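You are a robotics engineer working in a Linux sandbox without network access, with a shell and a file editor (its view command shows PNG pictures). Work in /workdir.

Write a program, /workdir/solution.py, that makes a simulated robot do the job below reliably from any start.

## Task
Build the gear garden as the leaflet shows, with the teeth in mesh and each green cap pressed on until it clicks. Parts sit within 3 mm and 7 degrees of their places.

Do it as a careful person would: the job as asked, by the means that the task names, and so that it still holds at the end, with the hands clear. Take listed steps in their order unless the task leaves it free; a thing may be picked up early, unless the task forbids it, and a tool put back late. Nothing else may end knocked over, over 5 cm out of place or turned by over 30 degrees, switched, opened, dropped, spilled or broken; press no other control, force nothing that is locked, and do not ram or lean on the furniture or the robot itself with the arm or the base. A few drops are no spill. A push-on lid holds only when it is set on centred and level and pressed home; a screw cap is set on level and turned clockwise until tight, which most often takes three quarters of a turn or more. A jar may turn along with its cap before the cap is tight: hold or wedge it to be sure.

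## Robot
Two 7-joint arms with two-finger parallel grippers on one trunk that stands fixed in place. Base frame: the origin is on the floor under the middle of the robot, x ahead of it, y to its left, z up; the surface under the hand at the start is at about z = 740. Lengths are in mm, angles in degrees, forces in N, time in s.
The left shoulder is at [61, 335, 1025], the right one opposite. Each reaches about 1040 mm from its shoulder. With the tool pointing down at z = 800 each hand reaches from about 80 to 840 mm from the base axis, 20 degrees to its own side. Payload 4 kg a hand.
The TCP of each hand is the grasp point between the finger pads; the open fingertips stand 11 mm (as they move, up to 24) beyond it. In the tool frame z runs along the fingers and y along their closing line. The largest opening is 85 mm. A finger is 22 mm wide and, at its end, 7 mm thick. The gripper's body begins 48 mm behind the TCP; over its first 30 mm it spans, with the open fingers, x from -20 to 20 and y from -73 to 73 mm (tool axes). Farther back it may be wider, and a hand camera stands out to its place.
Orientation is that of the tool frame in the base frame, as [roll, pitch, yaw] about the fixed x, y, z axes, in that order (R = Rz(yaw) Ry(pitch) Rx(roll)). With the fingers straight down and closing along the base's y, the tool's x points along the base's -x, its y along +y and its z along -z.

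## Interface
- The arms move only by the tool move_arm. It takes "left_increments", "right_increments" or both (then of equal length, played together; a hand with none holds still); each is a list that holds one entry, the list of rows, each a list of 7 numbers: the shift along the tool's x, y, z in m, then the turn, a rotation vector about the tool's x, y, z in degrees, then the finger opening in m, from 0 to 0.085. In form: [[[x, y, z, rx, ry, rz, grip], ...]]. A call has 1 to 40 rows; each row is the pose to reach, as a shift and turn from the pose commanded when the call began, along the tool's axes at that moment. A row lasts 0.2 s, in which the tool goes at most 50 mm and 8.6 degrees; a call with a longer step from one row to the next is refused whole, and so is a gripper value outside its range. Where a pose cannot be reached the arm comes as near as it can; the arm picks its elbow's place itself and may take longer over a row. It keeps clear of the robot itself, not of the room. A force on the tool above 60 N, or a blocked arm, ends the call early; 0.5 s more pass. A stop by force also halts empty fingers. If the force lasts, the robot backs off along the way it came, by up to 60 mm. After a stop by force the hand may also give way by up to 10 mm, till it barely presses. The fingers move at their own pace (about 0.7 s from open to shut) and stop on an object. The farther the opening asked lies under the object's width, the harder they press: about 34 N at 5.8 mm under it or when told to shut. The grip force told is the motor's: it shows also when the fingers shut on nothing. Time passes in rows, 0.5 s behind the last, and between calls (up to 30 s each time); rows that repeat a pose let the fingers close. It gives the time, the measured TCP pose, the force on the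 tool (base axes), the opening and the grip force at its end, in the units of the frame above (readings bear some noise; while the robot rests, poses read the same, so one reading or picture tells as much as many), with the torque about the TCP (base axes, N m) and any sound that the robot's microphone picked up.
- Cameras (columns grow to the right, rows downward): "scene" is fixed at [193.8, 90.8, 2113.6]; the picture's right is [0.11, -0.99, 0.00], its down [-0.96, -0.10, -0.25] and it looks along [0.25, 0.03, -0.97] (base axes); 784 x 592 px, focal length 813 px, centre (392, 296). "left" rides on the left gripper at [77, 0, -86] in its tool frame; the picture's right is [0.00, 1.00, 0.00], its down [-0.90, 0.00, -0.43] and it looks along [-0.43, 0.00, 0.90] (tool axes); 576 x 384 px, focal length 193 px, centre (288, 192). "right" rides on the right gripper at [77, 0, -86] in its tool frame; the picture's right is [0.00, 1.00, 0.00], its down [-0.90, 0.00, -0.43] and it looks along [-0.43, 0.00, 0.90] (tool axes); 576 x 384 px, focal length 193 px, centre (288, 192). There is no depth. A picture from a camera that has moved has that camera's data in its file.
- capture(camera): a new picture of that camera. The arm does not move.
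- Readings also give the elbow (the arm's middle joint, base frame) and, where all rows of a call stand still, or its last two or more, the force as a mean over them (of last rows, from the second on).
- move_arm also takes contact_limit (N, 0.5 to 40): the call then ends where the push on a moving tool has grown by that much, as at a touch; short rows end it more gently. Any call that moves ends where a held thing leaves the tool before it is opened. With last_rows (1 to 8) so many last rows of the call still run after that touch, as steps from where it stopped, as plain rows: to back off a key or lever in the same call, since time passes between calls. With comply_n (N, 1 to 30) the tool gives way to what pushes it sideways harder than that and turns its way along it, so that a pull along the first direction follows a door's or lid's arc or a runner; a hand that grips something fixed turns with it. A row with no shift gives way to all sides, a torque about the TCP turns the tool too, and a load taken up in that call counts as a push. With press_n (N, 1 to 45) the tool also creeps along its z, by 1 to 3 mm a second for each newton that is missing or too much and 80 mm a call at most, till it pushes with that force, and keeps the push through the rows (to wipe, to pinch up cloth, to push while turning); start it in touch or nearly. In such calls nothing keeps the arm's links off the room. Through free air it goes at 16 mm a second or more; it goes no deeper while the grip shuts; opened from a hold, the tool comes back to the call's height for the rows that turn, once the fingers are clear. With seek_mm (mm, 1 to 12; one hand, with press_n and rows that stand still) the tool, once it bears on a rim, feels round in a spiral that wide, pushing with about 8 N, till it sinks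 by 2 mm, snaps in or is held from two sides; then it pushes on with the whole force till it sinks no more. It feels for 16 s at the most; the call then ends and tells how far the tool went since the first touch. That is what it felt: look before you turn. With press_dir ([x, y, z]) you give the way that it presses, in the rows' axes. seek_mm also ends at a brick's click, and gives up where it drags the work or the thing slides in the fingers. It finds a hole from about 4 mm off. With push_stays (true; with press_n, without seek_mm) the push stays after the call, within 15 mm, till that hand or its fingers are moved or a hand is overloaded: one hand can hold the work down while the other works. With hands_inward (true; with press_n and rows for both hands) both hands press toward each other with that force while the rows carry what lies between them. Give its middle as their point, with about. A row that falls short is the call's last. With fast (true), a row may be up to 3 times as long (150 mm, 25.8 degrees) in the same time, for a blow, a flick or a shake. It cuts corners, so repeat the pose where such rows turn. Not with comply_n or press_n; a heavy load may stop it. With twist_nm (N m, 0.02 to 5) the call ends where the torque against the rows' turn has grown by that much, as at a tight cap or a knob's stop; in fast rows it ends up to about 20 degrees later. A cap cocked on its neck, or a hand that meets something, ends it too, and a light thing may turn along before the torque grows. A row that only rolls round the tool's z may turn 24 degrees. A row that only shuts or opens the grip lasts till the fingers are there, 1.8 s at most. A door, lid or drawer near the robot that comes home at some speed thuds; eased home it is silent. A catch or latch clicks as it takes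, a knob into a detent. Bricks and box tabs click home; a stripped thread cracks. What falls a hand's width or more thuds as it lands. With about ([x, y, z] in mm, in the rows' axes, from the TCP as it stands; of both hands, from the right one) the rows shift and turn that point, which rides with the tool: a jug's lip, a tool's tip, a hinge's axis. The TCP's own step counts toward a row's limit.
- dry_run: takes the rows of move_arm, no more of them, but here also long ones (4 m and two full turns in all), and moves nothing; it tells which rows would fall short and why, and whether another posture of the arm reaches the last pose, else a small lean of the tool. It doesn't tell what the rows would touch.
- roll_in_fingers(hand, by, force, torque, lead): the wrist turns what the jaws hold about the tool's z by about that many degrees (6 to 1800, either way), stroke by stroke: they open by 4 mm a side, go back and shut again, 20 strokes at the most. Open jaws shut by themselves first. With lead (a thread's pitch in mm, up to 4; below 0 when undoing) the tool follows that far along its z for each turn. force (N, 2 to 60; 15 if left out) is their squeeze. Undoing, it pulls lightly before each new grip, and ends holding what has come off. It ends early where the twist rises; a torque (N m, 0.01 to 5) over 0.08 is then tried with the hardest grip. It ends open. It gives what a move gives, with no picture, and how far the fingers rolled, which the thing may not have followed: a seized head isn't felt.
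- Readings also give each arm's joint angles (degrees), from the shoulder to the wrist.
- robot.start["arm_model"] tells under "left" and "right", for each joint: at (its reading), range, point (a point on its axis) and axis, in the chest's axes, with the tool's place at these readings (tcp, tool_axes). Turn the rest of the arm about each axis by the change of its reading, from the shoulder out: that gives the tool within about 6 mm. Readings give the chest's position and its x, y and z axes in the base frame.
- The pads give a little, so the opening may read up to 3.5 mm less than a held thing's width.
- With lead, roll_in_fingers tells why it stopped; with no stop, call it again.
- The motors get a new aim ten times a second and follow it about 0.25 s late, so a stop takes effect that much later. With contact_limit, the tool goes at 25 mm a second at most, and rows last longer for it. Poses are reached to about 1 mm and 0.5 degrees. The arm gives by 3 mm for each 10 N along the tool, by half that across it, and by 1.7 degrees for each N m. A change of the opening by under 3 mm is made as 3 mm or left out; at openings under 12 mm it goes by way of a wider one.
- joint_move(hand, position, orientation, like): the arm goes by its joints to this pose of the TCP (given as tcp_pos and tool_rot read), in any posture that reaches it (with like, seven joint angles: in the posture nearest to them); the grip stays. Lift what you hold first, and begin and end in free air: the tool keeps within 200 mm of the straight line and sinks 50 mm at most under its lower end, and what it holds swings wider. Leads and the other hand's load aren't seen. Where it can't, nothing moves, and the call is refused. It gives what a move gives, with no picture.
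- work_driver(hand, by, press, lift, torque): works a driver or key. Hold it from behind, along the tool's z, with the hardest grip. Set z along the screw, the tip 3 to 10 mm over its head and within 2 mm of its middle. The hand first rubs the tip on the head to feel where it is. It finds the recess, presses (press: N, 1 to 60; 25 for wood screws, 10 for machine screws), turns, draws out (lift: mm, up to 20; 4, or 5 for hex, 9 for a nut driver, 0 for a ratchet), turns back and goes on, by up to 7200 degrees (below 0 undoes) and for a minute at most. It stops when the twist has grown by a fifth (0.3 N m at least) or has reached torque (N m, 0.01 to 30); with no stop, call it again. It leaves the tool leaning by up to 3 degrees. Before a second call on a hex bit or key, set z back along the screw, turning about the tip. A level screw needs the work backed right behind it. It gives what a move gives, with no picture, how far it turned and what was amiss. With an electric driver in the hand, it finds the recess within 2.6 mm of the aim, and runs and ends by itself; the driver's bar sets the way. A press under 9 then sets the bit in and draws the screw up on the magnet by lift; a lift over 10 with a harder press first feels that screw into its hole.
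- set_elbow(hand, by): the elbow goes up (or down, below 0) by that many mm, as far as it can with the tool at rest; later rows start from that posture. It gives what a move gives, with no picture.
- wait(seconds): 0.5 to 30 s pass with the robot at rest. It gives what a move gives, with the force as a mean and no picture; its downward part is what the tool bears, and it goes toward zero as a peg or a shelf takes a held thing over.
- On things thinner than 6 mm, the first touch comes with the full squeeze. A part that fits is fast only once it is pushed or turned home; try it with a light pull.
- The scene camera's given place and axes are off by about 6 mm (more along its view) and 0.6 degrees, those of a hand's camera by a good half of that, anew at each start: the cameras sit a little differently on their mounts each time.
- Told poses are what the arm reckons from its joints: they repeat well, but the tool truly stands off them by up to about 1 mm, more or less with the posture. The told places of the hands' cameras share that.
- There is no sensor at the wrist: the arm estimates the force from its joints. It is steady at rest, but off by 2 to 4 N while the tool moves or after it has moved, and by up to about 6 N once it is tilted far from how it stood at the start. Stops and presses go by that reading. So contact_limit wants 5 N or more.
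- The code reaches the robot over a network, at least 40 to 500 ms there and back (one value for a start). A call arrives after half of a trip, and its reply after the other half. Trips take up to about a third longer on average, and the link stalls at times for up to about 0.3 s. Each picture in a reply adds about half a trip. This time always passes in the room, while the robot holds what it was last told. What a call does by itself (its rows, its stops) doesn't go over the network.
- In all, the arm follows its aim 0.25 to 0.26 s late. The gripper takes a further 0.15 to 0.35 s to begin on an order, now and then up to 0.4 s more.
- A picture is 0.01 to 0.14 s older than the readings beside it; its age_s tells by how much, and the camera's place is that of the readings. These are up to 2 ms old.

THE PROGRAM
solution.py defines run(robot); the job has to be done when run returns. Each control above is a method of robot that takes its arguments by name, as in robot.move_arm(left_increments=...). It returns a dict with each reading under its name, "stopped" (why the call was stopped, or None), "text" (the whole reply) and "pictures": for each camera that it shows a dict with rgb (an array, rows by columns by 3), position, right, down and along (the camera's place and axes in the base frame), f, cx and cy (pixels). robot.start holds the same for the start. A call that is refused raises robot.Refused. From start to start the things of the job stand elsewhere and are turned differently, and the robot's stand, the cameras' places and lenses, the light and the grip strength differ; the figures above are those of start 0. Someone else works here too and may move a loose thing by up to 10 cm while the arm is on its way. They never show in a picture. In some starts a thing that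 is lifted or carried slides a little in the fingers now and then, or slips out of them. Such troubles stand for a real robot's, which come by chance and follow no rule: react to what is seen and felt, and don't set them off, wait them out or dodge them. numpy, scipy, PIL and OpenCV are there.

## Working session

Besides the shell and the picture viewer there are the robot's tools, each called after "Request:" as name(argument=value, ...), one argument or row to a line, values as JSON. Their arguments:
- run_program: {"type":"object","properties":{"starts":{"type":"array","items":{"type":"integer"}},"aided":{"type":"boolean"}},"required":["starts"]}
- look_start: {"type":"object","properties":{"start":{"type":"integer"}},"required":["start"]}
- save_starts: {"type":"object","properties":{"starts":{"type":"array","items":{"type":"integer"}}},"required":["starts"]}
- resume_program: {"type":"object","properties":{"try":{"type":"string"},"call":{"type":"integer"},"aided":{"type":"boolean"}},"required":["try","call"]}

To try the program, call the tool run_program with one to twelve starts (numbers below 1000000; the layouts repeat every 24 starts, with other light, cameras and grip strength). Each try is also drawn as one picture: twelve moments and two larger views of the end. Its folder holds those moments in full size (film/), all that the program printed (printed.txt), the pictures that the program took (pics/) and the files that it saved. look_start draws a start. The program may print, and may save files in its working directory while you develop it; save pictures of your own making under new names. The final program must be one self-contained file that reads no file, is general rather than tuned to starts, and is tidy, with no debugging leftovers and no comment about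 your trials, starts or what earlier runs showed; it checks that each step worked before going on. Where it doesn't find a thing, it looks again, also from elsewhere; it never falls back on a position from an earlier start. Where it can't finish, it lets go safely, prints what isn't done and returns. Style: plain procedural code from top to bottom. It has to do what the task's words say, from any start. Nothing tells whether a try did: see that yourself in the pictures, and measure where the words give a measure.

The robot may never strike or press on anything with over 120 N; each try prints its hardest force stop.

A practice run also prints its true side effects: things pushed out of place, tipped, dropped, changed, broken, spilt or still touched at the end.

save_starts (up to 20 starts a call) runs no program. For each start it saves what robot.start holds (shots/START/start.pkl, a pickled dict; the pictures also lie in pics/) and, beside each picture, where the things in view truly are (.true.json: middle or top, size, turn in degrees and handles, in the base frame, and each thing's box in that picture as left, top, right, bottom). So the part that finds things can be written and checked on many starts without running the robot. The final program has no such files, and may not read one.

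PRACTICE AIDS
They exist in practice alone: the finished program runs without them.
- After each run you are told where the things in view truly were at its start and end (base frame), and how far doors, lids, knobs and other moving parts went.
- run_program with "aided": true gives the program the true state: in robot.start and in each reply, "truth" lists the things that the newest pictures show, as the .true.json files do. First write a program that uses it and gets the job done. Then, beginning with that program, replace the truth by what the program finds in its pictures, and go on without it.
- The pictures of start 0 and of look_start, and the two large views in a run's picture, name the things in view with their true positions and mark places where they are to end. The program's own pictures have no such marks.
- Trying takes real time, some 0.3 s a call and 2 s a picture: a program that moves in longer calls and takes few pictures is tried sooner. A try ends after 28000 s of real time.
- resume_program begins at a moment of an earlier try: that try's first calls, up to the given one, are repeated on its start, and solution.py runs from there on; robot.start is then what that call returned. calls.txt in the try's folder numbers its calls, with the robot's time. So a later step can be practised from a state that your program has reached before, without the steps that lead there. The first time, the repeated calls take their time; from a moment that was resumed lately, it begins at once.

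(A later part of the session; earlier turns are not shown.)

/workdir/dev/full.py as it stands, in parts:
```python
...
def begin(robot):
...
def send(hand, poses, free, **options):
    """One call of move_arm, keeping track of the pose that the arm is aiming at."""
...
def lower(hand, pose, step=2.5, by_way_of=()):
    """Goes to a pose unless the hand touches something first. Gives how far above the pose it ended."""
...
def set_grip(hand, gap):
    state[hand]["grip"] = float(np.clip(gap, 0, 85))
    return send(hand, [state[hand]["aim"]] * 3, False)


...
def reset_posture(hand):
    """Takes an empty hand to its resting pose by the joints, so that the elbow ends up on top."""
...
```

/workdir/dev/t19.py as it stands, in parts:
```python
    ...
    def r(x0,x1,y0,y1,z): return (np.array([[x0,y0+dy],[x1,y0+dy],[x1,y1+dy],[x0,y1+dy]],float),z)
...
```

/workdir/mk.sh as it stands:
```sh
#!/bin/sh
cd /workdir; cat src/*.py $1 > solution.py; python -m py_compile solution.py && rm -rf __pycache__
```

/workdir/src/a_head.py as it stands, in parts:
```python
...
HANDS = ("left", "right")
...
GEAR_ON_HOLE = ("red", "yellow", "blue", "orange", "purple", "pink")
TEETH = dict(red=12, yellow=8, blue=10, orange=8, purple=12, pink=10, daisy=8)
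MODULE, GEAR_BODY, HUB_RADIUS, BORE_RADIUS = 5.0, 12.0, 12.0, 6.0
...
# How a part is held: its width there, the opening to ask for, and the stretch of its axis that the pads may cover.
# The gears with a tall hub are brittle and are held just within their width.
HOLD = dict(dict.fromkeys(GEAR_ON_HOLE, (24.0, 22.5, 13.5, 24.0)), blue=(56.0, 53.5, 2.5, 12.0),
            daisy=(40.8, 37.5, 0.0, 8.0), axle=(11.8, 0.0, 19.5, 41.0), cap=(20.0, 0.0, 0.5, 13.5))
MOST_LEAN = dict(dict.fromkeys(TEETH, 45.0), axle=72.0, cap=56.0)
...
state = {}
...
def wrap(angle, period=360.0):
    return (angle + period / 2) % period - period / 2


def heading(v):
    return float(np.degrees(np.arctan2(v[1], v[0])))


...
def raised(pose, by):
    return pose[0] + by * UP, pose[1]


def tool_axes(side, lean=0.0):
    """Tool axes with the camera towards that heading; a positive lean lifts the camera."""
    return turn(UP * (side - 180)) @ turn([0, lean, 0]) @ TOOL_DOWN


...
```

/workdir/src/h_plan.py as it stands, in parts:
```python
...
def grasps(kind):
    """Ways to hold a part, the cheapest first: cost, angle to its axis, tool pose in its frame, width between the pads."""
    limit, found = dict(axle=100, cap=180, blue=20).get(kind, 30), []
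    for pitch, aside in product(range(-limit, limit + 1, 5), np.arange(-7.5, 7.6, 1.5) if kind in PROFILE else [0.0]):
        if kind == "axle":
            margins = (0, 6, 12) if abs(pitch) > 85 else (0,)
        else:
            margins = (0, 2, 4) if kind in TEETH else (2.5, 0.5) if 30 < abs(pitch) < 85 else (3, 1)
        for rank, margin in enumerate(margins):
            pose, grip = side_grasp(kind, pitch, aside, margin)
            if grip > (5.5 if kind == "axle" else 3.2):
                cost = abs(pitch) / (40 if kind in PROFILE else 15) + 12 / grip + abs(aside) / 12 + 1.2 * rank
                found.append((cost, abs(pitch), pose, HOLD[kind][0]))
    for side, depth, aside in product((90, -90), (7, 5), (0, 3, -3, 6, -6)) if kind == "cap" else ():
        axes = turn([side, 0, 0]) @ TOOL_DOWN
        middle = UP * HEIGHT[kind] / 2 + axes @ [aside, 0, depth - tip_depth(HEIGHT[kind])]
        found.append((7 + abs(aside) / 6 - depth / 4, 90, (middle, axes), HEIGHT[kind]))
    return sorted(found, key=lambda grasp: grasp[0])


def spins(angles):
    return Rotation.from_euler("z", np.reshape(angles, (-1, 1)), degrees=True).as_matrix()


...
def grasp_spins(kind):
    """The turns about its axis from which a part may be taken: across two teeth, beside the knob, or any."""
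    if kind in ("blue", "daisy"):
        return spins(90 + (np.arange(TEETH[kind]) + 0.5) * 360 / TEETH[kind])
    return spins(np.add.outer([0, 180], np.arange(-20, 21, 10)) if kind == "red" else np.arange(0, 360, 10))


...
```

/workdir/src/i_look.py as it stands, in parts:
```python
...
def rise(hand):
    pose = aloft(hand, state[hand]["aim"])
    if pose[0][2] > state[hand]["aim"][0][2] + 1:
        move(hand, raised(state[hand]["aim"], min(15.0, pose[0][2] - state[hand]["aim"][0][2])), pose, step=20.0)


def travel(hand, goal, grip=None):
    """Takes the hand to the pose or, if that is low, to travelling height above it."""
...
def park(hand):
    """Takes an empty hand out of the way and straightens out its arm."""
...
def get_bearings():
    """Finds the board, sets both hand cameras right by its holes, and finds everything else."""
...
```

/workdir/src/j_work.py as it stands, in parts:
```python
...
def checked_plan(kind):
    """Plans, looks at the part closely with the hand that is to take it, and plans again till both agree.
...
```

```bash
cd /workdir && grep -v -E "find_parts 2 views|found 0.[6-8]|lower short" runs/023_start33/log.txt | cut -c1-190 | sed -n '62,125p'; grep -n -B4 -A12 "21.7 -> 26.2" runs/023_start*/log.txt | cut -d- -f2- | cut -c1-230; cat runs/021_start4/printed.txt runs/022_start4/printed.txt | cut -c1-200; cat dev/e8.py
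```

```text
  613  786 TROUBLE in put_down the axle would not go on its place
  628  804    grip 21.8 -> 21.6 0.0
  649  822 inspected
  655  827    refit #108 False 0.63 axle [461.4  42.8 754. ] t78 h-18 err [3.4 2.8 1. ] t77
  655  827    forget axle [461.4  42.8 754. ] t78 h-18 err [3.4 2.8 1. ] t77 None
  655  827    refit #108 False 0.58 axle [453.8  26.9 752.9] t116 h170 err [ -4.2 -13.1  -0.1] t77
  655  827    forget axle [453.8  26.9 752.9] t116 h170 err [ -4.2 -13.1  -0.1] t77 None
  655  829   found 0.58 axle [457.   40.4 751. ] t75 h-21 err [-1.   0.4 -2. ] t77
  655  829   found 0.46 axle [452.   94.9 747.7] t101 h-140 err [ 0.   0.9 -1.3] t102
  664  835    refit #110 True 0.67 axle [452.6  94.6 749. ] t101 h-140 err [0.6 0.6 0. ] t102
  664  835 PLAN axle left cost 9.0 pick [439.4  83.6 767.5] lean 31v side -140 open 21.8 | place [623.8 356.9 796.2] lean 70^ side -90 1 
  675  841    grip 0.0 -> 11.6 26.8
  682  847    in hand #112 11.6 axle [563.5 393.9 853.5] t0 h93 err [ 0.5 -0.1 -0.5] t1 | moved [-0.1  0.  -0.2] [-0.   0.1 -0.2] 
  682  847    seat 1 offset [ 0.1 -0.9  0. ]
  692  856    grip 21.8 -> 21.6 0.1
  697  860    refit #115 True 0.69 axle [624.3 335.2 782.9] t0 h59 err [ 0.3  0.2 -0.1] t0
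  712  871    refit #117 True 0.57 axle [457.2  40.2 753.5] t77 h-21 err [-0.8  0.2  0.5] t77
  712  876 PLAN axle right cost 5.9 pick [459.2  39.4 777.5] lean 8^ side -21 open 21.8 | place [415.7  59.9 769.4] lean 15v side 60 None 
  726  882    grip 0.0 -> 11.6 27.1
  732  887    in hand #119 11.6 axle [410.5  50.1 836.2] t100 h60 err [0.5 0.1 0.2] t100 | moved [ 0.6 -0.   0.5] [0.  0.3 0.3] 
  739  892    send right {'contact_limit': 5.5} [415.4  60.2 803.4] F [ 0.1 -0.9 -0.7] gap 0.0 stopped in row 23 (right hand): the held thing left the tool; the commanded pose is now the mea
  741  894 TROUBLE in put_down the right hand has lost its load
  741  894    forget axle [410.   50.1 836.3] t100 h60 None
  768  913 inspected
  773  918    refit #133 True 0.33 axle [529.6 409.1 757.7] t88 h-4
  773  918 TROUBLE in checked_plan no way was found to fetch the axle
  780  923    refit #135 True 0.37 axle [531.7 409.3 757.8] t94 h-2
  780  923 TROUBLE in checked_plan no way was found to fetch the axle
  789  929    refit #137 True 0.37 axle [531.6 409.5 757.5] t94 h-2
  789  929 TROUBLE in checked_plan no way was found to fetch the axle
  797  934    refit #139 True 0.39 axle [531.3 409.5 757.5] t94 h-2
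  797  934 TROUBLE in checked_plan no way was found to fetch the axle
  852  979   found 0.49 axle [275.6  -1.6 748.3] t99 h25 err [-0.4  0.4 -0.7] t100
  852  979 find_parts 20 views, to #159 missing {}
  870  989    refit #161 True 0.53 axle [276.2  -1.7 748.5] t99 h25 err [ 0.2  0.3 -0.5] t100
  870  990 PLAN axle left cost 7.9 pick [293.7   6.5 767. ] lean 39v side 25 open 21.8 | place [588.5 389.1 799.2] lean 60^ side -100 0 
  881  995    grip 0.0 -> 11.6 26.6
  888 1002    in hand #163 11.6 axle [532.8 416.8 852.2] t0 h150 err [-0.2 -0.2  0.2] t2 | moved [-0. -0. -0.] [0.  0.2 0.2] 
  888 1002    seat 0 offset [ 0.1 -0.6  0. ]
  898 1011    grip 21.8 -> 21.6 0.0
  903 1015    refit #166 True 0.70 axle [585.1 367.5 782.2] t0 h54 err [ 0.1 -0.5 -0.8] t0
  910 1021    refit #168 True 0.70 blue [622.9 482.8 756.8] t0 h35 err [-0.1 -0.2 -0.2] t0 yaw -0.1
  910 1021 PLAN blue left cost 3.8 pick [624.6 482.8 771.9] lean 5v side -1 open 66.0 | place [608.7 290.6 798.1] lean 5v side -66 2 
  921 1027    grip 53.5 -> 56.0 17.8
  925 1031    in hand #170 56.0 blue [562.5 360.1 837.6] t0 h-20 err [-0.5  0.1 -0.4] t0 yaw 0.4 | moved [-0.1 -0.   0. ] [ 0.   0.3 -0.2] 
  925 1031    seat 2 offset [-0.1 -0.  -0. ]
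  940 1042    refit #173 True 0.62 blue [607.9 291.9 782.7] t0 h-20 err [-0.1 -0.1 -0.3] t0 yaw -0.2
  950 1049    refit #175 True 0.68 yellow [756.1 465.9 760.4] t0 h21 err [ 0.1 -0.1 -0.6] t0 yaw 0.3
  950 1050 PLAN yellow left cost 3.7 pick [752.9 468.5 787.6] lean 10v side 141 open 34.0 | place [623.1 339.5 814.2] lean 10v side 100 1 
  960 1055    grip 22.5 -> 22.8 1.7
  964 1060    in hand #177 22.8 yellow [637.7 252.5 840.7] t0 h-20 err [-0.3 -0.5 -0.3] t0 yaw -0.5 | moved [-0.1  0.   0. ] [ 0.  -0.   0.4] 
  964 1060    seat 1 offset [ 0.2 -0.7 -0. ]
  978 1073    refit #180 True 0.66 yellow [623.9 334.6 786.5] t0 h-19 err [-0.1 -0.4 -0.5] t0 yaw -0.3
  983 1077    refit #182 True 0.71 red [497.  604.8 761.1] t0 h106 err [ 0.  -0.2  0.1] t0 yaw 0.0
  983 1077 PLAN red left cost 1.8 pick [497.  604.8 786.8] lean 0v side 86 open 34.0 | place [584.8 368.2 812.7] lean 0^ side -29 0 
  993 1083    grip 22.5 -> 23.7 1.6
  999 1090    in hand #184 23.7 red [532.2 396.9 840. ] t0 h-9 err [ 0.2 -0.1 -0. ] t0 yaw -0.1 | moved [ 0.2 -0.   0.4] [-0.   0.5  0. ] 
  999 1090    seat 0 offset [ 0.  -0.6 -0. ]
 1014 1102    refit #187 True 0.69 red [585.1 367.6 785.9] t0 h-39 err [ 0.1 -0.4 -1.1] t0 yaw -0.4
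 1014 1102    refit #187 False 0.39 axle [531.3 409.5 757.5] t94 h-2
 1014 1102    forget axle [531.3 409.5 757.5] t94 h-2 None
 1014 1102    refit #187 False 0.51 blue [607.8 291.6 782.6] t0 h-20 err [-0.2 -0.4 -0.4] t0 yaw -0.1
 1019 1106    refit #189 True 0.70 orange [453.3 348.9 756.9] t16 h25 err [ 0.3 -0.1 -0.1] t15 yaw 1.7
 1019 1107 PLAN orange left cost 4.3 pick [451.6 349.2 785.3] lean 1^ side 4 open 34.0 | place [643.8 257.5 814.7] lean 15v side 5 3 
155-  769  890    grip 22.5 -> 23.1 0.3
156-  773  892    grip 22.5 -> 22.8 1.2
157-  776  895    grip 22.1 -> 23.1 1.1
158-  780  897    send left {} [447.  266.6 783.2] F [-0.4  0.4  0.7] gap 26.2 stopped in row 3 (left hand): the held thing left the tool; the commanded pose is now the measured one []
> 26.2 1.5
160-  784  901 TROUBLE in put_down the left hand has lost its load
161-  784  901    forget orange [534.7 157.1 840.7] t0 h30 err [ 1.7  0.1 -0.3] t1 yaw -0.4 None
162-  802  914   found 0.61 orange [530.  185.8 783.1] t0 h31 err [ 1.  -0.2  0.1] t0 yaw 0.5
163-  802  914 find_parts 5 views, to #138 missing {}
164-  828  933 inspected
165-  833  936    refit #152 True 0.62 orange [530.  185.8 782.6] t0 h32 err [ 1.  -0.2 -0.4] t0 yaw 0.5
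166-  833  936 find_parts 2 views, to #152 missing {}
167-  833  937 PLAN orange left cost 1.6 pick [530.  185.8 808.3] lean 0v side -8 open 34.0 | place [638.6 157.3 813.2] lean 0v side -55 3 
168-  843  943    grip 22.5 -> 22.4 0.2
169-  846  947    grip 22.5 -> 22.4 0.1
170-  850  950    grip 22.1 -> 22.4 0.1
171-  854  954    grip 21.7 -> 22.0 1.4
start 642.1 33.9 0.0 [0.2, -0.2, 0.0]  []
(22.5, 3) 644.5 31.2 0.4 [0.2, -0.7, 0.3] stopped in row 3 (left hand): the held thing left the tool; the comman []
(22.5, 3) 646.1 22.5 0.0 [0.3, -0.5, 0.2]  []
(22.0, 3) 647.8 22.5 0.2 [0.2, -0.6, 0.1]  []
(21.5, 3) 649.5 22.5 0.1 [0.2, -0.6, 0.1]  []
(34, 3) 651.5 34.5 0.0 [0.2, -0.6, 0.1]  []
(22.5, 1) 653.2 22.5 0.1 [0.1, -0.6, 0.1]  []
(22.5, 1) 654.4 22.5 0.0 [0.3, -0.5, 0.1]  []
(34, 3) 656.6 34.5 0.1 [0.2, -0.5, 0.0]  []
(26, 2) 658.4 26.4 0.1 [0.0, -0.5, 0.1]  []
(22.5, 3) 660.0 22.5 0.1 [0.3, -0.5, 0.1]  []
(34, 3) 662.0 34.5 0.0 [0.1, -0.4, 0.1]  []
(21.5, 3) 664.0 21.9 0.7 [0.0, -0.5, 0.1]  []
22.5 23.1 2.6  []
22.0 23.1 2.6  []
21.5 22.8 5.3  []
21.0 22.5 6.8  []
20.5 22.5 6.3  []
20.0 21.9 9.1  []
19.5 21.9 9.2  []

def run(robot):
    np.set_printoptions(precision=1,suppress=True,linewidth=220)
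    begin(robot); state['table']=740.
    for h in HANDS: reset_posture(h)
    h='right'; c=np.array([763,-95,761.])
    def at(side,z,lean=15):
        R=tool_axes(side,lean); return (c+[0,0,z]-22*R[:,2],R)
    for name,side in (('two',22.5),('one',0)):
        move(h,raised(at(side,1),60),grip=56); move(h,at(side,1)); o=[]
        for a in (46,44.5,43,41.5,40.5,39.5,38,36,33,28)[:10 if name=='two' else 7]:
            state['heard']=''; r=set_grip(h,a); o.append('%.1f>%.1f %.1fN%s'%(a,r[h+'_finger_gap'],r[h+'_gripper_force'],state['heard']))
            big=r[h+'_gripper_force']>25 or state['heard']; set_grip(h,54)
            if big: break
        print(name,' | '.join(o)); move(h,raised(at(side,1),60))
        if name=='two':
            v=take_view(h); cv2.imwrite('d.png',cv2.resize(v['rgb'][100:300,188:388,::-1],None,fx=4,fy=4,interpolation=cv2.INTER_CUBIC))
```

```bash
cd /workdir && cp -r src src_hub && python - <<'E'
def sub(p,a,b,n=1):
    p='src/'+p; s=open(p).read(); assert s.count(a)==n,(p,a,s.count(a)); open(p,'w').write(s.replace(a,b))
sub('a_head.py','''# The gears with a tall hub are brittle and are held just within their width.
HOLD = dict(dict.fromkeys(GEAR_ON_HOLE, (24.0, 22.5, 13.5, 24.0)), blue=(56.0, 53.5, 2.5, 12.0),
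            daisy=(40.8, 37.5, 0.0, 8.0), axle=(11.8, 0.0, 19.5, 41.0), cap=(20.0, 0.0, 0.5, 13.5))''',
'''# The gears are brittle, most of all at the hub: they are held across two teeth on either side, just within their width.
ACROSS_TEETH = {8: 45.3, 10: 56.0, 12: 66.3}
HOLD = {name: (ACROSS_TEETH[TEETH[name]], ACROSS_TEETH[TEETH[name]] - 2.5, 2.5, GEAR_BODY) for name in GEAR_ON_HOLE}
HOLD.update(daisy=(40.8, 37.5, 0.0, 8.0), axle=(11.8, 0.0, 19.5, 41.0), cap=(20.0, 0.0, 0.5, 13.5))''')
sub('h_plan.py','''    """The turns about its axis from which a part may be taken: across two teeth, beside the knob, or any."""
    if kind in ("blue", "daisy"):
        return spins(90 + (np.arange(TEETH[kind]) + 0.5) * 360 / TEETH[kind])
    return spins(np.add.outer([0, 180], np.arange(-20, 21, 10)) if kind == "red" else np.arange(0, 360, 10))''',
'''    """The turns about its axis from which a part may be taken: across two teeth, or any."""
    return spins(90 + (np.arange(TEETH[kind]) + 0.5) * 360 / TEETH[kind] if kind in TEETH else np.arange(0, 360, 10))''')
sub('h_plan.py','''dict(axle=100, cap=180, blue=20).get(kind, 30), []''','''dict(axle=100, cap=180, daisy=30).get(kind, 25), []''')
E
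cat > dev/e9.py <<'E'

def run(robot):
    np.set_printoptions(precision=1,suppress=True,linewidth=220)
    begin(robot); get_bearings()
    for kind in ('yellow','red','orange','purple','pink','blue'):
        plan=checked_plan(kind); h=plan['hand']; pose=plan['pick']['pose']; w=plan['width']
        travel(h,pose,grip=plan['pick']['opening']); s=lower(h,pose); o=[]
        for d in (2.5,2.5,2.5,1.5,3.5,4.5,6,9,w):
            state['heard']=''; r=set_grip(h,w-d); o.append('%.1f>%.1f %.0fN%s%s'%(d,r[h+'_finger_gap'],r[h+'_gripper_force'],state['heard'],'STOP' if r['stopped'] else ''))
            big=state['heard']; set_grip(h,plan['pick']['opening'])
            if big: break
        print(kind,w,round(s,1),' | '.join(o)); rise(h)
    park(h)
E
./mk.sh dev/e9.py; cd dev; (timeout 500 python t19.py 37 0 1 2 3 4 5 6 7 8 9 10 11 & timeout 500 python t19.py 37 12 13 14 15 16 17 18 19 20 21 22 23; wait) | sed -E 's/axl\[t[0-9]+\][^|]*\|?//g; s/cap\[.*//' | sort -n
```

```text
0 5s    blu[t17] l8.7:5>14v@2 | ora l7.8:9^>9^@3 | pin l7.4:9v>9v@5
1 7s 
2 6s  yel l7.5:4^>4^@1 | ora l7.4:4v>4v@3
3 8s  blu l8.2:14v>14v@2 | ora[t12] l8.3:2>14v@3 | 
4 8s   yel l8.4:9^>9^@1
5 8s  ora[t16] l8.1:3v>19v@3 | pur[t11] l6.1:5^>14^@4 | pin l7.3:19v>19v@5
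6 6s ora[t14] l9.9:5v>19v@3
7 8s blu[t11] l6.5:2>9v@2 | red l7.6:9v>9v@0 | ora l7.4:4^>4^@3 | 
8 4s blu[t11] l6.8:3v>14v@2
9 5s   ora[t14] l8.8:0>14v@3 | pin NONE
10 10s  yel l8.2:4v>4v@1 | ora l7.7:0>0@3 | 
11 6s  ora l8.9:14^>14^@3
12 7s   yel l8.4:9v>9v@1 | ora[t14] l9.5:6^>9v@3
13 7s  blu[t12] l6.4:4>9v@2 | ora[t14] l8.3:1>14v@3 | dai l7.2:19^>19^@2
14 7s  ora[t15] l8.2:6v>19v@3
15 7s blu[t9] l6.4:2>9v@2 | ora l7.4:9^>9^@3
16 9s  yel[t16] l8.1:7^>10v@1 | ora l8.7:9^>9^@3 | pin l7.3:9v>9v@5
17 11s   
18 12s ora[t17] l9.1:6v>19v@3 | pur[t14] l7.3:6>14v@4 | 
19 11s    blu[t10] l7.1:2>9v@2 | ora l7.6:9^>9^@3 | 
20 9s ora l7.3:9^>9^@3
21 8s   blu[t11] l7.0:2>9v@2
22 9s  yel l8.8:9v>9v@1 | ora l8.5:0>0@3
23 5s ora[t17] l10.2:6v>19v@3 | pur[t11] l5.9:4^>14^@4 | pin l8.2:19v>19v@5
```

Request:
run_program(
  starts=[20],
  aided=true,
)

```text
start 20: the program ran to its end; ended at 541 s after 294 calls; force stops 0; side effects: gears yellow broken; gears orange broken; gears purple broken; picture: runs/024_start20/film.png
truly, at the start (base frame, mm): wooden axle middle [523.0, -102.0, 781.0], turned -90.0 degrees; red gear middle [627.0, 452.0, 770.0], turned -15.0 degrees; wooden axle middle [438.0, -105.0, 765.0], turned -15.0 degrees; yellow gear middle [482.0, 420.0, 761.0], turned -102.0 degrees; wooden axle middle [443.0, -241.0, 765.0], turned 36.0 degrees; blue gear middle [642.0, 361.0, 757.0], turned -87.0 degrees; wooden axle middle [488.0, -191.0, 774.0], turned 108.0 degrees; orange gear middle [492.0, 316.0, 761.0], turned -47.0 degrees; wooden axle middle [715.0, -217.0, 774.0], turned 29.0 degrees; purple gear middle [766.0, 455.0, 761.0], turned 97.0 degrees; wooden axle middle [721.0, -55.0, 774.0], turned 16.0 degrees; pink gear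 middle [748.0, 164.0, 761.0], turned 124.0 degrees; daisy disc middle [763.0, -145.0, 765.0], turned -90.0 degrees; axle cap middle [674.0, -222.0, 757.0], turned 1.0 degrees; axle cap middle [770.0, -43.0, 757.0], turned 148.0 degrees; axle cap middle [721.0, 32.0, 757.0], turned 9.0 degrees
truly, at the end (base frame, mm): wooden axle middle [523.0, -102.0, 781.0], turned -90.0 degrees; red gear middle [629.0, 453.0, 770.0], turned -15.0 degrees; wooden axle middle [438.0, -105.0, 765.0], turned -15.0 degrees; yellow gear middle [482.0, 421.0, 761.0], turned -102.0 degrees; wooden axle middle [443.0, -241.0, 765.0], turned 36.0 degrees; blue gear middle [642.0, 362.0, 757.0], turned -87.0 degrees; wooden axle middle [488.0, -191.0, 774.0], turned 108.0 degrees; orange gear middle [493.0, 316.0, 761.0], turned -47.0 degrees; wooden axle middle [715.0, -217.0, 774.0], turned 29.0 degrees; purple gear middle [767.0, 457.0, 761.0], turned 97.0 degrees; wooden axle middle [721.0, -55.0, 774.0], turned 16.0 degrees; pink gear middle [756.0, 250.0, 761.0], turned 124.0 degrees; daisy disc middle [763.0, -145.0, 765.0], turned -90.0 degrees; axle cap middle [674.0, -222.0, 757.0], turned 1.0 degrees; axle cap middle [770.0, -43.0, 757.0], turned 148.0 degrees; axle cap middle [721.0, 32.0, 757.0], turned 9.0 degrees
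yellow 45.3 -0.1 2.5>52.5 1NSTOP | 2.5>43.3 0N | 2.5>43.3 0N | 1.5>44.4 0N | 3.5>42.5 0Nheard: crackSTOP
red 66.3 0.3 2.5>64.4 4N | 2.5>65.9 0NSTOP | 2.5>64.4 4N | 1.5>65.5 1N | 3.5>65.9 0NSTOP | 4.5>64.8 2NSTOP | 6.0>62.9 8N | 9.0>60.7 18N | 66.3>56.2 30N
orange 45.3 -0.7 2.5>43.7 5N | 2.5>43.3 4N | 2.5>43.3 5N | 1.5>44.4 1N | 3.5>44.4 1NSTOP | 4.5>42.2 4N | 6.0>38.1 27N | 9.0>38.9 10N | 45.3>33.3 30N
purple 66.3 -0.3 2.5>64.4 0NSTOP | 2.5>64.4 2N | 2.5>63.3 3N | 1.5>65.5 1N | 3.5>63.3 4N | 4.5>62.5 5N | 6.0>62.2 6N | 9.0>59.9 10N | 66.3>48.1 30Nheard: crack
pink 56.0 0.0 2.5>53.3 0N | 2.5>53.3 0N | 2.5>53.3 0N | 1.5>54.4 0N | 3.5>52.5 0N | 4.5>51.1 0N | 6.0>50.3 0N | 9.0>47.4 0N | 56.0>0.0 26N
blue 56.0 0.1 2.5>55.9 21N | 2.5>55.9 17N | 2.5>55.9 17N | 1.5>55.9 34N | 3.5>55.9 18N | 4.5>55.9 20N | 6.0>55.9 31N | 9.0>55.9 29N | 56.0>55.9 36N
```

```bash
cd /workdir && ls runs/024_start20 runs/024_start20/film; ls runs/024_start20/pics | tail -5; python -c "
import cv2; print(cv2.imread('runs/024_start20/film.png').shape)"
```

```text
runs/024_start20:
calls.txt
film
film.png
pics
printed.txt
solution.py

runs/024_start20/film:
00_0s.png
01_29s.png
02_56s.png
03_79s.png
04_104s.png
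05_135s.png
06_183s.png
07_231s.png
08_288s.png
09_364s.png
10_451s.png
11_541s.png
277_left.png
306_left.json
306_left.png
308_left.json
308_left.png
(1000, 1280, 3)
```

View /workdir/runs/024_start20/film.png

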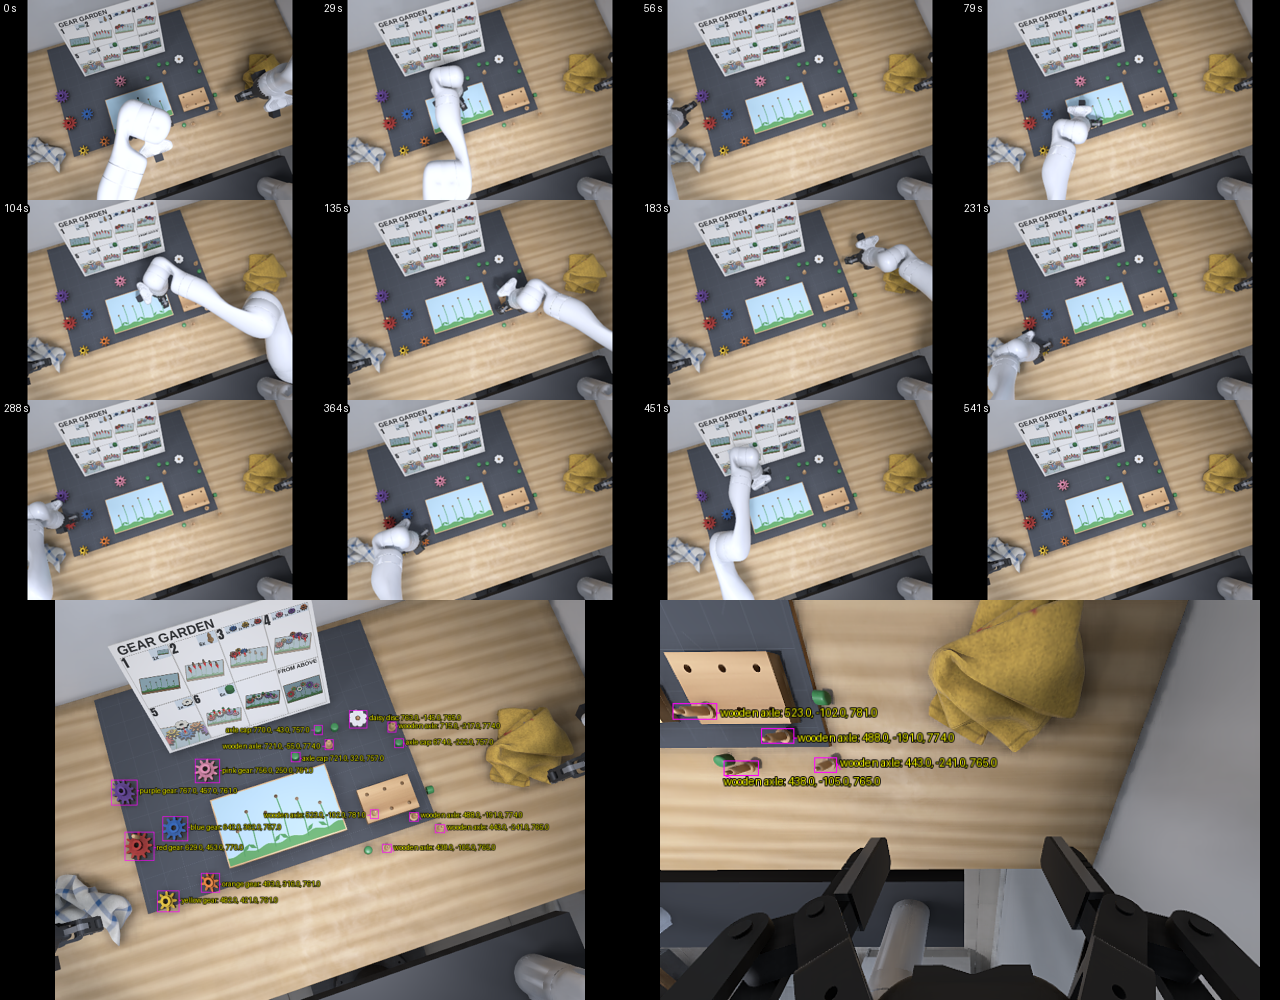

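```bash
cd /workdir && rm -rf src && cp -r src_hub src && cat > dev/e10.py <<'E'

STRATS=[(34,22.0),(25.3,22.0),(34,23.0),(26.2,23.0)]
def run(robot):
    begin(robot); state['table']=740.
    for h in HANDS: reset_posture(h)
    h='left'; T=[t for t in robot.start['truth'] if 'gear' in t['name'] and 'blue' not in t['name'] and t['tilt']<2]
    k=int(abs(robot.start['left_tcp_pos'][0])*10)
    for i,t in enumerate(T):
        c=np.array(t['centre'],float); c[2]-=9*('red' in t['name'])
        out=heading(c-state[h]['shoulder']); side=min((t['yaw'],t['yaw']+180),key=lambda a:abs(wrap(a-out))) if 'red' in t['name'] else out
        lean=10 if c[0]>720 and 'red' not in t['name'] else 0
        R=tool_axes(side,lean); pose=(c+[0,0,2.5+lean*.2]-24.2*R[:,2],R)
        try:
            travel(h,raised(pose,100),grip=34.)
            now=[u for u in robot.capture(camera=h)['truth'] if u['name']==t['name']]
            if now and np.linalg.norm(np.array(now[0]['centre'])-t['centre'])>3: continue
            if lower(h,pose,5.)>1.5: rise(h); continue
        except Trouble as e: print(e); continue
        op,ask=STRATS[(i+k)%len(STRATS)]; o=[]; state['heard']=''
        for n in range(22):
            state[h]['grip']=op; send(h,[state[h]['aim']],False)
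            r=set_grip(h,ask); o.append('%.1f/%.1f%s'%(r[h+'_finger_gap'],r[h+'_gripper_force'],'STOP' if r['stopped'] else ''))
            if state['heard'] or r['stopped']: break
        print(t['name'][:3],op,ask,len(o),state['heard'],' '.join(o[:4]),'...',' '.join(o[4:][-3:]),'| mean F %.1f min %.1f'%(np.mean([float(x.split('/')[1][:3]) for x in o]),min(float(x.split('/')[1][:3]) for x in o)))
        set_grip(h,34); rise(h)
E
./mk.sh dev/e10.py
```

```text
(no output)
```

Request:
run_program(
  starts=[1,2,4,8,10,22],
  aided=true,
)

```text
start 1: the program ran to its end; ended at 355 s after 250 calls; force stops 0; side effects: none; picture: runs/025_start1/film.png
truly, at the start (base frame, mm): wooden axle middle [488.0, -67.0, 774.0], turned -13.0 degrees; red gear middle [631.0, 475.0, 770.0], turned -90.0 degrees; wooden axle middle [449.0, -81.0, 765.0], turned -161.0 degrees; yellow gear middle [515.0, 391.0, 761.0], turned -157.0 degrees; wooden axle middle [666.0, -260.0, 748.0], turned 46.0 degrees; blue gear middle [412.0, 429.0, 748.0], turned -1.0 degrees; wooden axle middle [749.0, 51.0, 774.0], turned 144.0 degrees; orange gear middle [404.0, 332.0, 752.0], turned 18.0 degrees; wooden axle middle [459.0, -136.0, 765.0], turned -134.0 degrees; purple gear middle [776.0, 464.0, 761.0], turned 7.0 degrees; wooden axle middle [770.0, -189.0, 774.0], turned -28.0 degrees; pink gear middle [738.0, 380.0, 761.0], turned -168.0 degrees; daisy disc middle [763.0, -95.0, 765.0], turned -90.0 degrees; axle cap middle [773.0, 220.0, 757.0], turned -10.0 degrees; axle cap middle [610.0, -193.0, 757.0], turned 61.0 degrees; axle cap middle [747.0, 96.0, 757.0], turned -80.0 degrees
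truly, at the end (base frame, mm): wooden axle middle [488.0, -67.0, 774.0], turned -13.0 degrees; red gear middle [631.0, 475.0, 770.0], turned -90.0 degrees; wooden axle middle [449.0, -81.0, 765.0], turned -161.0 degrees; yellow gear middle [515.0, 390.0, 761.0], turned -157.0 degrees; wooden axle middle [666.0, -260.0, 748.0], turned 46.0 degrees; blue gear middle [412.0, 429.0, 748.0], turned -1.0 degrees; wooden axle middle [749.0, 51.0, 774.0], turned 144.0 degrees; orange gear middle [404.0, 331.0, 752.0], turned 17.0 degrees; wooden axle middle [459.0, -136.0, 765.0], turned -134.0 degrees; purple gear middle [776.0, 465.0, 761.0], turned 7.0 degrees; wooden axle middle [770.0, -189.0, 774.0], turned -28.0 degrees; pink gear middle [757.0, 295.0, 761.0], turned -175.0 degrees; daisy disc middle [763.0, -95.0, 765.0], turned -90.0 degrees; axle cap middle [773.0, 220.0, 757.0], turned -10.0 degrees; axle cap middle [610.0, -193.0, 757.0], turned 61.0 degrees; axle cap middle [747.0, 96.0, 757.0], turned -80.0 degrees
red 25.3 22.0 22  23.0/2.2 23.0/2.8 23.7/2.1 23.7/1.8 ... 23.7/1.9 23.7/1.8 23.7/2.0 | mean F 2.0 min 1.3
yel 34 23.0 22  23.0/0.1 23.0/0.1 23.0/0.0 23.0/0.0 ... 23.0/0.1 23.0/0.1 23.0/0.0 | mean F 0.1 min 0.0
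ora 26.2 23.0 22  23.7/0.4 23.7/0.1 23.7/0.0 23.7/0.0 ... 23.7/0.0 23.7/0.1 23.7/0.1 | mean F 0.1 min 0.0
pur 34 22.0 22  23.0/3.0 23.0/1.8 23.0/1.9 23.0/1.9 ... 23.0/2.1 23.0/2.0 23.0/2.4 | mean F 2.1 min 1.6
pin 25.3 22.0 22  22.1/0.1 22.1/0.0 22.1/0.0 22.1/0.1 ... 22.1/0.1 22.1/0.1 22.1/0.1 | mean F 0.1 min 0.0

start 2: the program ran to its end; ended at 318 s after 221 calls; force stops 0; side effects: none; picture: runs/025_start2/film.png
truly, at the start (base frame, mm): wooden axle middle [492.0, -103.0, 774.0], turned 178.0 degrees; red gear middle [645.0, 493.0, 770.0], turned 83.0 degrees; wooden axle middle [445.0, -80.0, 765.0], turned -164.0 degrees; yellow gear middle [750.0, 267.0, 761.0], turned 54.0 degrees; wooden axle middle [453.0, -121.0, 765.0], turned 1.0 degrees; blue gear middle [549.0, 442.0, 757.0], turned 153.0 degrees; wooden axle middle [697.0, -121.0, 774.0], turned -27.0 degrees; orange gear middle [395.0, 235.0, 752.0], turned -24.0 degrees; wooden axle middle [510.0, -182.0, 763.0], turned -31.0 degrees; purple gear middle [756.0, 446.0, 761.0], turned 94.0 degrees; wooden axle middle [487.0, -17.0, 774.0], turned 179.0 degrees; pink gear middle [631.0, 380.0, 761.0], turned -5.0 degrees; daisy disc middle [763.0, -95.0, 765.0], turned -90.0 degrees; axle cap middle [753.0, -147.0, 757.0], turned -124.0 degrees; axle cap middle [748.0, 97.0, 757.0], turned -11.0 degrees; axle cap middle [702.0, -80.0, 757.0], turned -46.0 degrees
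truly, at the end (base frame, mm): wooden axle middle [492.0, -103.0, 774.0], turned 178.0 degrees; red gear middle [645.0, 493.0, 770.0], turned 83.0 degrees; wooden axle middle [445.0, -80.0, 765.0], turned -164.0 degrees; yellow gear middle [751.0, 267.0, 761.0], turned 54.0 degrees; wooden axle middle [453.0, -121.0, 765.0], turned 1.0 degrees; blue gear middle [549.0, 442.0, 757.0], turned 153.0 degrees; wooden axle middle [697.0, -121.0, 774.0], turned -27.0 degrees; orange gear middle [395.0, 235.0, 752.0], turned -24.0 degrees; wooden axle middle [510.0, -182.0, 763.0], turned -31.0 degrees; purple gear middle [756.0, 445.0, 761.0], turned 93.0 degrees; wooden axle middle [487.0, -17.0, 774.0], turned 179.0 degrees; pink gear middle [631.0, 380.0, 761.0], turned -5.0 degrees; daisy disc middle [763.0, -95.0, 765.0], turned -90.0 degrees; axle cap middle [753.0, -147.0, 757.0], turned -124.0 degrees; axle cap middle [748.0, 97.0, 757.0], turned -11.0 degrees; axle cap middle [702.0, -80.0, 757.0], turned -46.0 degrees
red 34 22.0 22  23.2/3.2 23.2/2.6 23.2/2.6 23.2/2.5 ... 23.2/2.4 23.2/2.2 23.2/2.8 | mean F 2.5 min 2.0
yel 25.3 22.0 22  23.2/2.4 23.2/2.7 23.2/2.3 23.2/2.9 ... 23.2/3.1 23.2/2.2 23.2/2.7 | mean F 2.5 min 2.0
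ora 34 23.0 22  23.5/0.8 23.5/0.9 23.2/1.0 23.5/1.5 ... 23.5/0.9 23.2/1.3 23.5/1.3 | mean F 1.1 min 0.4
pur 26.2 23.0 22  23.2/1.6 23.5/1.8 23.2/1.6 23.5/0.7 ... 24.0/0.6 23.5/1.6 24.0/0.5 | mean F 1.2 min 0.5
pin 34 22.0 7  22.8/2.3 22.8/2.3 22.8/1.9 22.8/2.3 ... 22.8/1.9 22.8/2.3 22.5/0.0STOP | mean F 1.9 min 0.0

start 4: the program ran to its end; ended at 399 s after 212 calls; force stops 0; side effects: none; picture: runs/025_start4/film.png
truly, at the start (base frame, mm): wooden axle middle [522.0, -3.0, 763.0], turned 108.0 degrees; red gear middle [631.0, 475.0, 770.0], turned -90.0 degrees; wooden axle middle [472.0, -72.0, 774.0], turned 149.0 degrees; yellow gear middle [755.0, 109.0, 761.0], turned 61.0 degrees; wooden axle middle [763.0, 25.0, 774.0], turned 151.0 degrees; blue gear middle [509.0, 473.0, 757.0], turned -8.0 degrees; wooden axle middle [709.0, 244.0, 774.0], turned 77.0 degrees; orange gear middle [561.0, 359.0, 761.0], turned 95.0 degrees; wooden axle middle [579.0, -244.0, 748.0], turned -167.0 degrees; purple gear middle [771.0, 495.0, 761.0], turned -82.0 degrees; wooden axle middle [702.0, -112.0, 774.0], turned -5.0 degrees; pink gear middle [755.0, 337.0, 761.0], turned 152.0 degrees; daisy disc middle [763.0, -95.0, 765.0], turned -90.0 degrees; axle cap middle [649.0, -176.0, 757.0], turned -155.0 degrees; axle cap middle [480.0, -193.0, 757.0], turned -97.0 degrees; axle cap middle [656.0, -79.0, 757.0], turned -51.0 degrees
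truly, at the end (base frame, mm): wooden axle middle [522.0, -3.0, 763.0], turned 108.0 degrees; red gear middle [631.0, 475.0, 770.0], turned -90.0 degrees; wooden axle middle [472.0, -72.0, 774.0], turned 149.0 degrees; yellow gear middle [755.0, 110.0, 761.0], turned 59.0 degrees; wooden axle middle [763.0, 25.0, 774.0], turned 151.0 degrees; blue gear middle [509.0, 473.0, 757.0], turned -8.0 degrees; wooden axle middle [709.0, 244.0, 774.0], turned 77.0 degrees; orange gear middle [561.0, 360.0, 761.0], turned 95.0 degrees; wooden axle middle [579.0, -244.0, 748.0], turned -167.0 degrees; purple gear middle [771.0, 496.0, 761.0], turned -82.0 degrees; wooden axle middle [702.0, -112.0, 774.0], turned -5.0 degrees; pink gear middle [755.0, 338.0, 761.0], turned 152.0 degrees; daisy disc middle [763.0, -95.0, 765.0], turned -90.0 degrees; axle cap middle [649.0, -176.0, 757.0], turned -155.0 degrees; axle cap middle [480.0, -193.0, 757.0], turned -97.0 degrees; axle cap middle [656.0, -79.0, 757.0], turned -51.0 degrees
red 25.3 22.0 22  23.1/3.5 23.1/2.8 23.1/2.8 23.1/2.5 ... 23.1/3.2 23.1/2.6 23.1/3.6 | mean F 3.0 min 2.5
yel 34 23.0 22  23.7/0.9 23.7/0.0 23.7/0.1 23.7/0.0 ... 23.7/0.1 23.7/0.1 23.7/0.0 | mean F 0.1 min 0.0
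ora 26.2 23.0 22  24.0/0.7 23.7/1.6 23.7/0.9 23.7/1.5 ... 23.1/2.0 23.7/0.7 23.1/1.8 | mean F 1.4 min 0.3
pur 34 22.0 2  22.8/4.1 23.7/1.7STOP ...  | mean F 2.9 min 1.7
pin 25.3 22.0 22  23.1/3.4 23.1/3.3 23.1/3.3 23.1/3.6 ... 23.1/3.8 23.1/3.4 23.1/3.2 | mean F 3.2 min 2.5

start 8: the program ran to its end; ended at 360 s after 218 calls; force stops 0; side effects: none; picture: runs/025_start8/film.png
truly, at the start (base frame, mm): wooden axle middle [450.0, -48.0, 765.0], turned 74.0 degrees; red gear middle [629.0, 491.0, 770.0], turned 176.0 degrees; wooden axle middle [523.0, -97.0, 781.0], turned -90.0 degrees; yellow gear middle [764.0, 374.0, 761.0], turned -32.0 degrees; wooden axle middle [436.0, -177.0, 765.0], turned -91.0 degrees; blue gear middle [452.0, 396.0, 754.0], turned -7.0 degrees; wooden axle middle [621.0, -97.0, 774.0], turned 176.0 degrees; orange gear middle [424.0, 209.0, 752.0], turned 56.0 degrees; wooden axle middle [754.0, 145.0, 774.0], turned -13.0 degrees; purple gear middle [765.0, 524.0, 761.0], turned -153.0 degrees; wooden axle middle [547.0, -181.0, 774.0], turned 51.0 degrees; pink gear middle [431.0, 505.0, 752.0], turned 127.0 degrees; daisy disc middle [763.0, -95.0, 765.0], turned -90.0 degrees; axle cap middle [491.0, -6.0, 757.0], turned -153.0 degrees; axle cap middle [749.0, -154.0, 757.0], turned 124.0 degrees; axle cap middle [628.0, -12.0, 757.0], turned -77.0 degrees
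truly, at the end (base frame, mm): wooden axle middle [450.0, -48.0, 765.0], turned 74.0 degrees; red gear middle [629.0, 491.0, 770.0], turned 175.0 degrees; wooden axle middle [523.0, -97.0, 781.0], turned -90.0 degrees; yellow gear middle [764.0, 374.0, 761.0], turned -32.0 degrees; wooden axle middle [436.0, -177.0, 765.0], turned -91.0 degrees; blue gear middle [452.0, 396.0, 754.0], turned -7.0 degrees; wooden axle middle [621.0, -97.0, 774.0], turned 176.0 degrees; orange gear middle [424.0, 209.0, 752.0], turned 56.0 degrees; wooden axle middle [754.0, 145.0, 774.0], turned -13.0 degrees; purple gear middle [765.0, 523.0, 761.0], turned -152.0 degrees; wooden axle middle [547.0, -181.0, 774.0], turned 51.0 degrees; pink gear middle [431.0, 505.0, 752.0], turned 128.0 degrees; daisy disc middle [763.0, -95.0, 765.0], turned -90.0 degrees; axle cap middle [491.0, -6.0, 757.0], turned -153.0 degrees; axle cap middle [749.0, -154.0, 757.0], turned 124.0 degrees; axle cap middle [628.0, -12.0, 757.0], turned -77.0 degrees
red 25.3 22.0 22  23.1/3.7 23.1/4.1 23.1/4.3 23.1/4.4 ... 23.1/4.6 23.1/4.1 23.1/3.9 | mean F 4.2 min 3.7
yel 34 23.0 22  23.1/1.9 23.5/0.9 23.5/0.6 23.1/1.7 ... 23.1/1.9 23.5/0.8 23.5/1.2 | mean F 1.2 min 0.5
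ora 26.2 23.0 22  23.5/0.0 23.5/0.1 23.5/0.1 23.5/0.1 ... 23.5/0.1 23.5/0.1 23.5/0.0 | mean F 0.1 min 0.0
pur 34 22.0 22  23.1/5.3 23.1/4.7 23.1/3.8 23.1/3.5 ... 23.1/4.4 23.1/4.3 23.1/4.1 | mean F 4.2 min 3.5
pin 25.3 22.0 5  22.8/2.0 21.1/35.5 21.8/35.3 21.1/32.3 ... 31.6/0.3STOP | mean F 20.9 min 0.3

start 10: the program ran to its end; ended at 322 s after 230 calls; force stops 0; side effects: none; picture: runs/025_start10/film.png
truly, at the start (base frame, mm): wooden axle middle [425.0, -93.0, 765.0], turned -60.0 degrees; red gear middle [631.0, 425.0, 770.0], turned -90.0 degrees; wooden axle middle [426.0, -134.0, 765.0], turned -115.0 degrees; yellow gear middle [758.0, 162.0, 761.0], turned 92.0 degrees; wooden axle middle [703.0, -254.0, 765.0], turned 147.0 degrees; blue gear middle [533.0, 342.0, 757.0], turned 68.0 degrees; wooden axle middle [565.0, -231.0, 763.0], turned -163.0 degrees; orange gear middle [411.0, 127.0, 752.0], turned 35.0 degrees; wooden axle middle [606.0, -136.0, 774.0], turned -117.0 degrees; purple gear middle [772.0, 382.0, 761.0], turned 110.0 degrees; wooden axle middle [739.0, -66.0, 774.0], turned 37.0 degrees; pink gear middle [626.0, 307.0, 761.0], turned -86.0 degrees; daisy disc middle [763.0, -145.0, 765.0], turned -90.0 degrees; axle cap middle [730.0, -6.0, 757.0], turned -21.0 degrees; axle cap middle [457.0, -237.0, 750.0], turned 90.0 degrees; axle cap middle [766.0, -204.0, 757.0], turned 170.0 degrees
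truly, at the end (base frame, mm): wooden axle middle [425.0, -93.0, 765.0], turned -60.0 degrees; red gear middle [630.0, 425.0, 770.0], turned -90.0 degrees; wooden axle middle [426.0, -134.0, 765.0], turned -115.0 degrees; yellow gear middle [758.0, 162.0, 761.0], turned 92.0 degrees; wooden axle middle [703.0, -254.0, 765.0], turned 147.0 degrees; blue gear middle [533.0, 342.0, 757.0], turned 68.0 degrees; wooden axle middle [565.0, -231.0, 763.0], turned -163.0 degrees; orange gear middle [411.0, 127.0, 752.0], turned 35.0 degrees; wooden axle middle [606.0, -136.0, 774.0], turned -117.0 degrees; purple gear middle [772.0, 382.0, 761.0], turned 110.0 degrees; wooden axle middle [739.0, -66.0, 774.0], turned 37.0 degrees; pink gear middle [626.0, 307.0, 761.0], turned -86.0 degrees; daisy disc middle [763.0, -145.0, 765.0], turned -90.0 degrees; axle cap middle [730.0, -6.0, 757.0], turned -21.0 degrees; axle cap middle [457.0, -237.0, 750.0], turned 90.0 degrees; axle cap middle [766.0, -204.0, 757.0], turned 170.0 degrees
red 26.2 23.0 22  24.0/0.9 23.7/2.0 24.0/0.3 23.7/1.6 ... 23.7/1.7 23.7/2.3 24.0/0.7 | mean F 1.4 min 0.3
yel 34 22.0 11  22.8/1.8 22.8/2.1 22.8/2.3 22.8/2.4 ... 22.8/2.5 22.8/2.5 31.5/0.0STOP | mean F 2.1 min 0.0
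ora 25.3 22.0 22  27.9/0.0 22.8/2.0 22.8/2.7 22.8/1.9 ... 22.8/2.3 22.8/2.4 22.8/2.0 | mean F 2.1 min 0.0
pur 34 23.0 22  23.1/1.2 23.1/0.1 23.1/0.0 23.1/0.0 ... 23.1/0.0 23.1/0.0 23.1/0.1 | mean F 0.1 min 0.0
pin 26.2 23.0 22  23.7/0.8 23.1/1.2 23.7/1.5 23.1/1.6 ... 23.1/1.3 23.7/1.0 23.1/1.2 | mean F 1.1 min 0.6

start 22: the program ran to its end; ended at 313 s after 212 calls; force stops 0; side effects: gears yellow broken; picture: runs/025_start22/film.png
truly, at the start (base frame, mm): wooden axle middle [459.0, -22.0, 765.0], turned -99.0 degrees; red gear middle [704.0, 524.0, 770.0], turned -123.0 degrees; wooden axle middle [419.0, -95.0, 748.0], turned -95.0 degrees; yellow gear middle [763.0, 328.0, 761.0], turned 68.0 degrees; wooden axle middle [716.0, -194.0, 774.0], turned -35.0 degrees; blue gear middle [738.0, 228.0, 757.0], turned -67.0 degrees; wooden axle middle [770.0, -200.0, 765.0], turned 52.0 degrees; orange gear middle [484.0, 378.0, 761.0], turned 164.0 degrees; wooden axle middle [703.0, 1.0, 774.0], turned 6.0 degrees; purple gear middle [714.0, 414.0, 761.0], turned -90.0 degrees; wooden axle middle [601.0, -140.0, 774.0], turned 139.0 degrees; pink gear middle [428.0, 465.0, 752.0], turned -146.0 degrees; daisy disc middle [763.0, -95.0, 765.0], turned -90.0 degrees; axle cap middle [753.0, 162.0, 757.0], turned -37.0 degrees; axle cap middle [768.0, 99.0, 757.0], turned 143.0 degrees; axle cap middle [572.0, -191.0, 757.0], turned -171.0 degrees
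truly, at the end (base frame, mm): wooden axle middle [459.0, -22.0, 765.0], turned -99.0 degrees; red gear middle [704.0, 525.0, 770.0], turned -123.0 degrees; wooden axle middle [419.0, -95.0, 748.0], turned -95.0 degrees; yellow gear middle [763.0, 328.0, 761.0], turned 68.0 degrees; wooden axle middle [716.0, -194.0, 774.0], turned -35.0 degrees; blue gear middle [738.0, 228.0, 757.0], turned -67.0 degrees; wooden axle middle [770.0, -200.0, 765.0], turned 52.0 degrees; orange gear middle [484.0, 378.0, 761.0], turned 165.0 degrees; wooden axle middle [703.0, 1.0, 774.0], turned 6.0 degrees; purple gear middle [714.0, 414.0, 761.0], turned -90.0 degrees; wooden axle middle [601.0, -140.0, 774.0], turned 139.0 degrees; pink gear middle [428.0, 465.0, 752.0], turned -146.0 degrees; daisy disc middle [763.0, -95.0, 765.0], turned -90.0 degrees; axle cap middle [753.0, 162.0, 757.0], turned -37.0 degrees; axle cap middle [768.0, 99.0, 757.0], turned 143.0 degrees; axle cap middle [572.0, -191.0, 757.0], turned -171.0 degrees
red 34 22.0 22  23.2/3.4 23.2/3.7 23.2/4.2 23.2/4.2 ... 23.2/4.0 23.2/4.1 23.2/4.7 | mean F 4.3 min 3.4
yel 25.3 22.0 2 heard: crack 22.8/2.9 19.6/31.2 ...  | mean F 16.9 min 2.9
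ora 34 23.0 22  23.7/0.4 23.2/1.8 23.2/1.4 23.7/1.3 ... 23.7/1.0 23.7/0.4 23.2/1.4 | mean F 1.0 min 0.0
pur 26.2 23.0 22  23.2/1.5 23.7/0.6 23.7/0.7 23.2/1.3 ... 23.7/0.8 23.2/1.7 23.2/0.6 | mean F 1.1 min 0.0
pin 34 22.0 22  22.8/1.0 22.4/2.4 22.8/1.3 22.8/1.9 ... 22.8/2.1 22.4/2.8 22.8/1.7 | mean F 1.9 min 1.0
```

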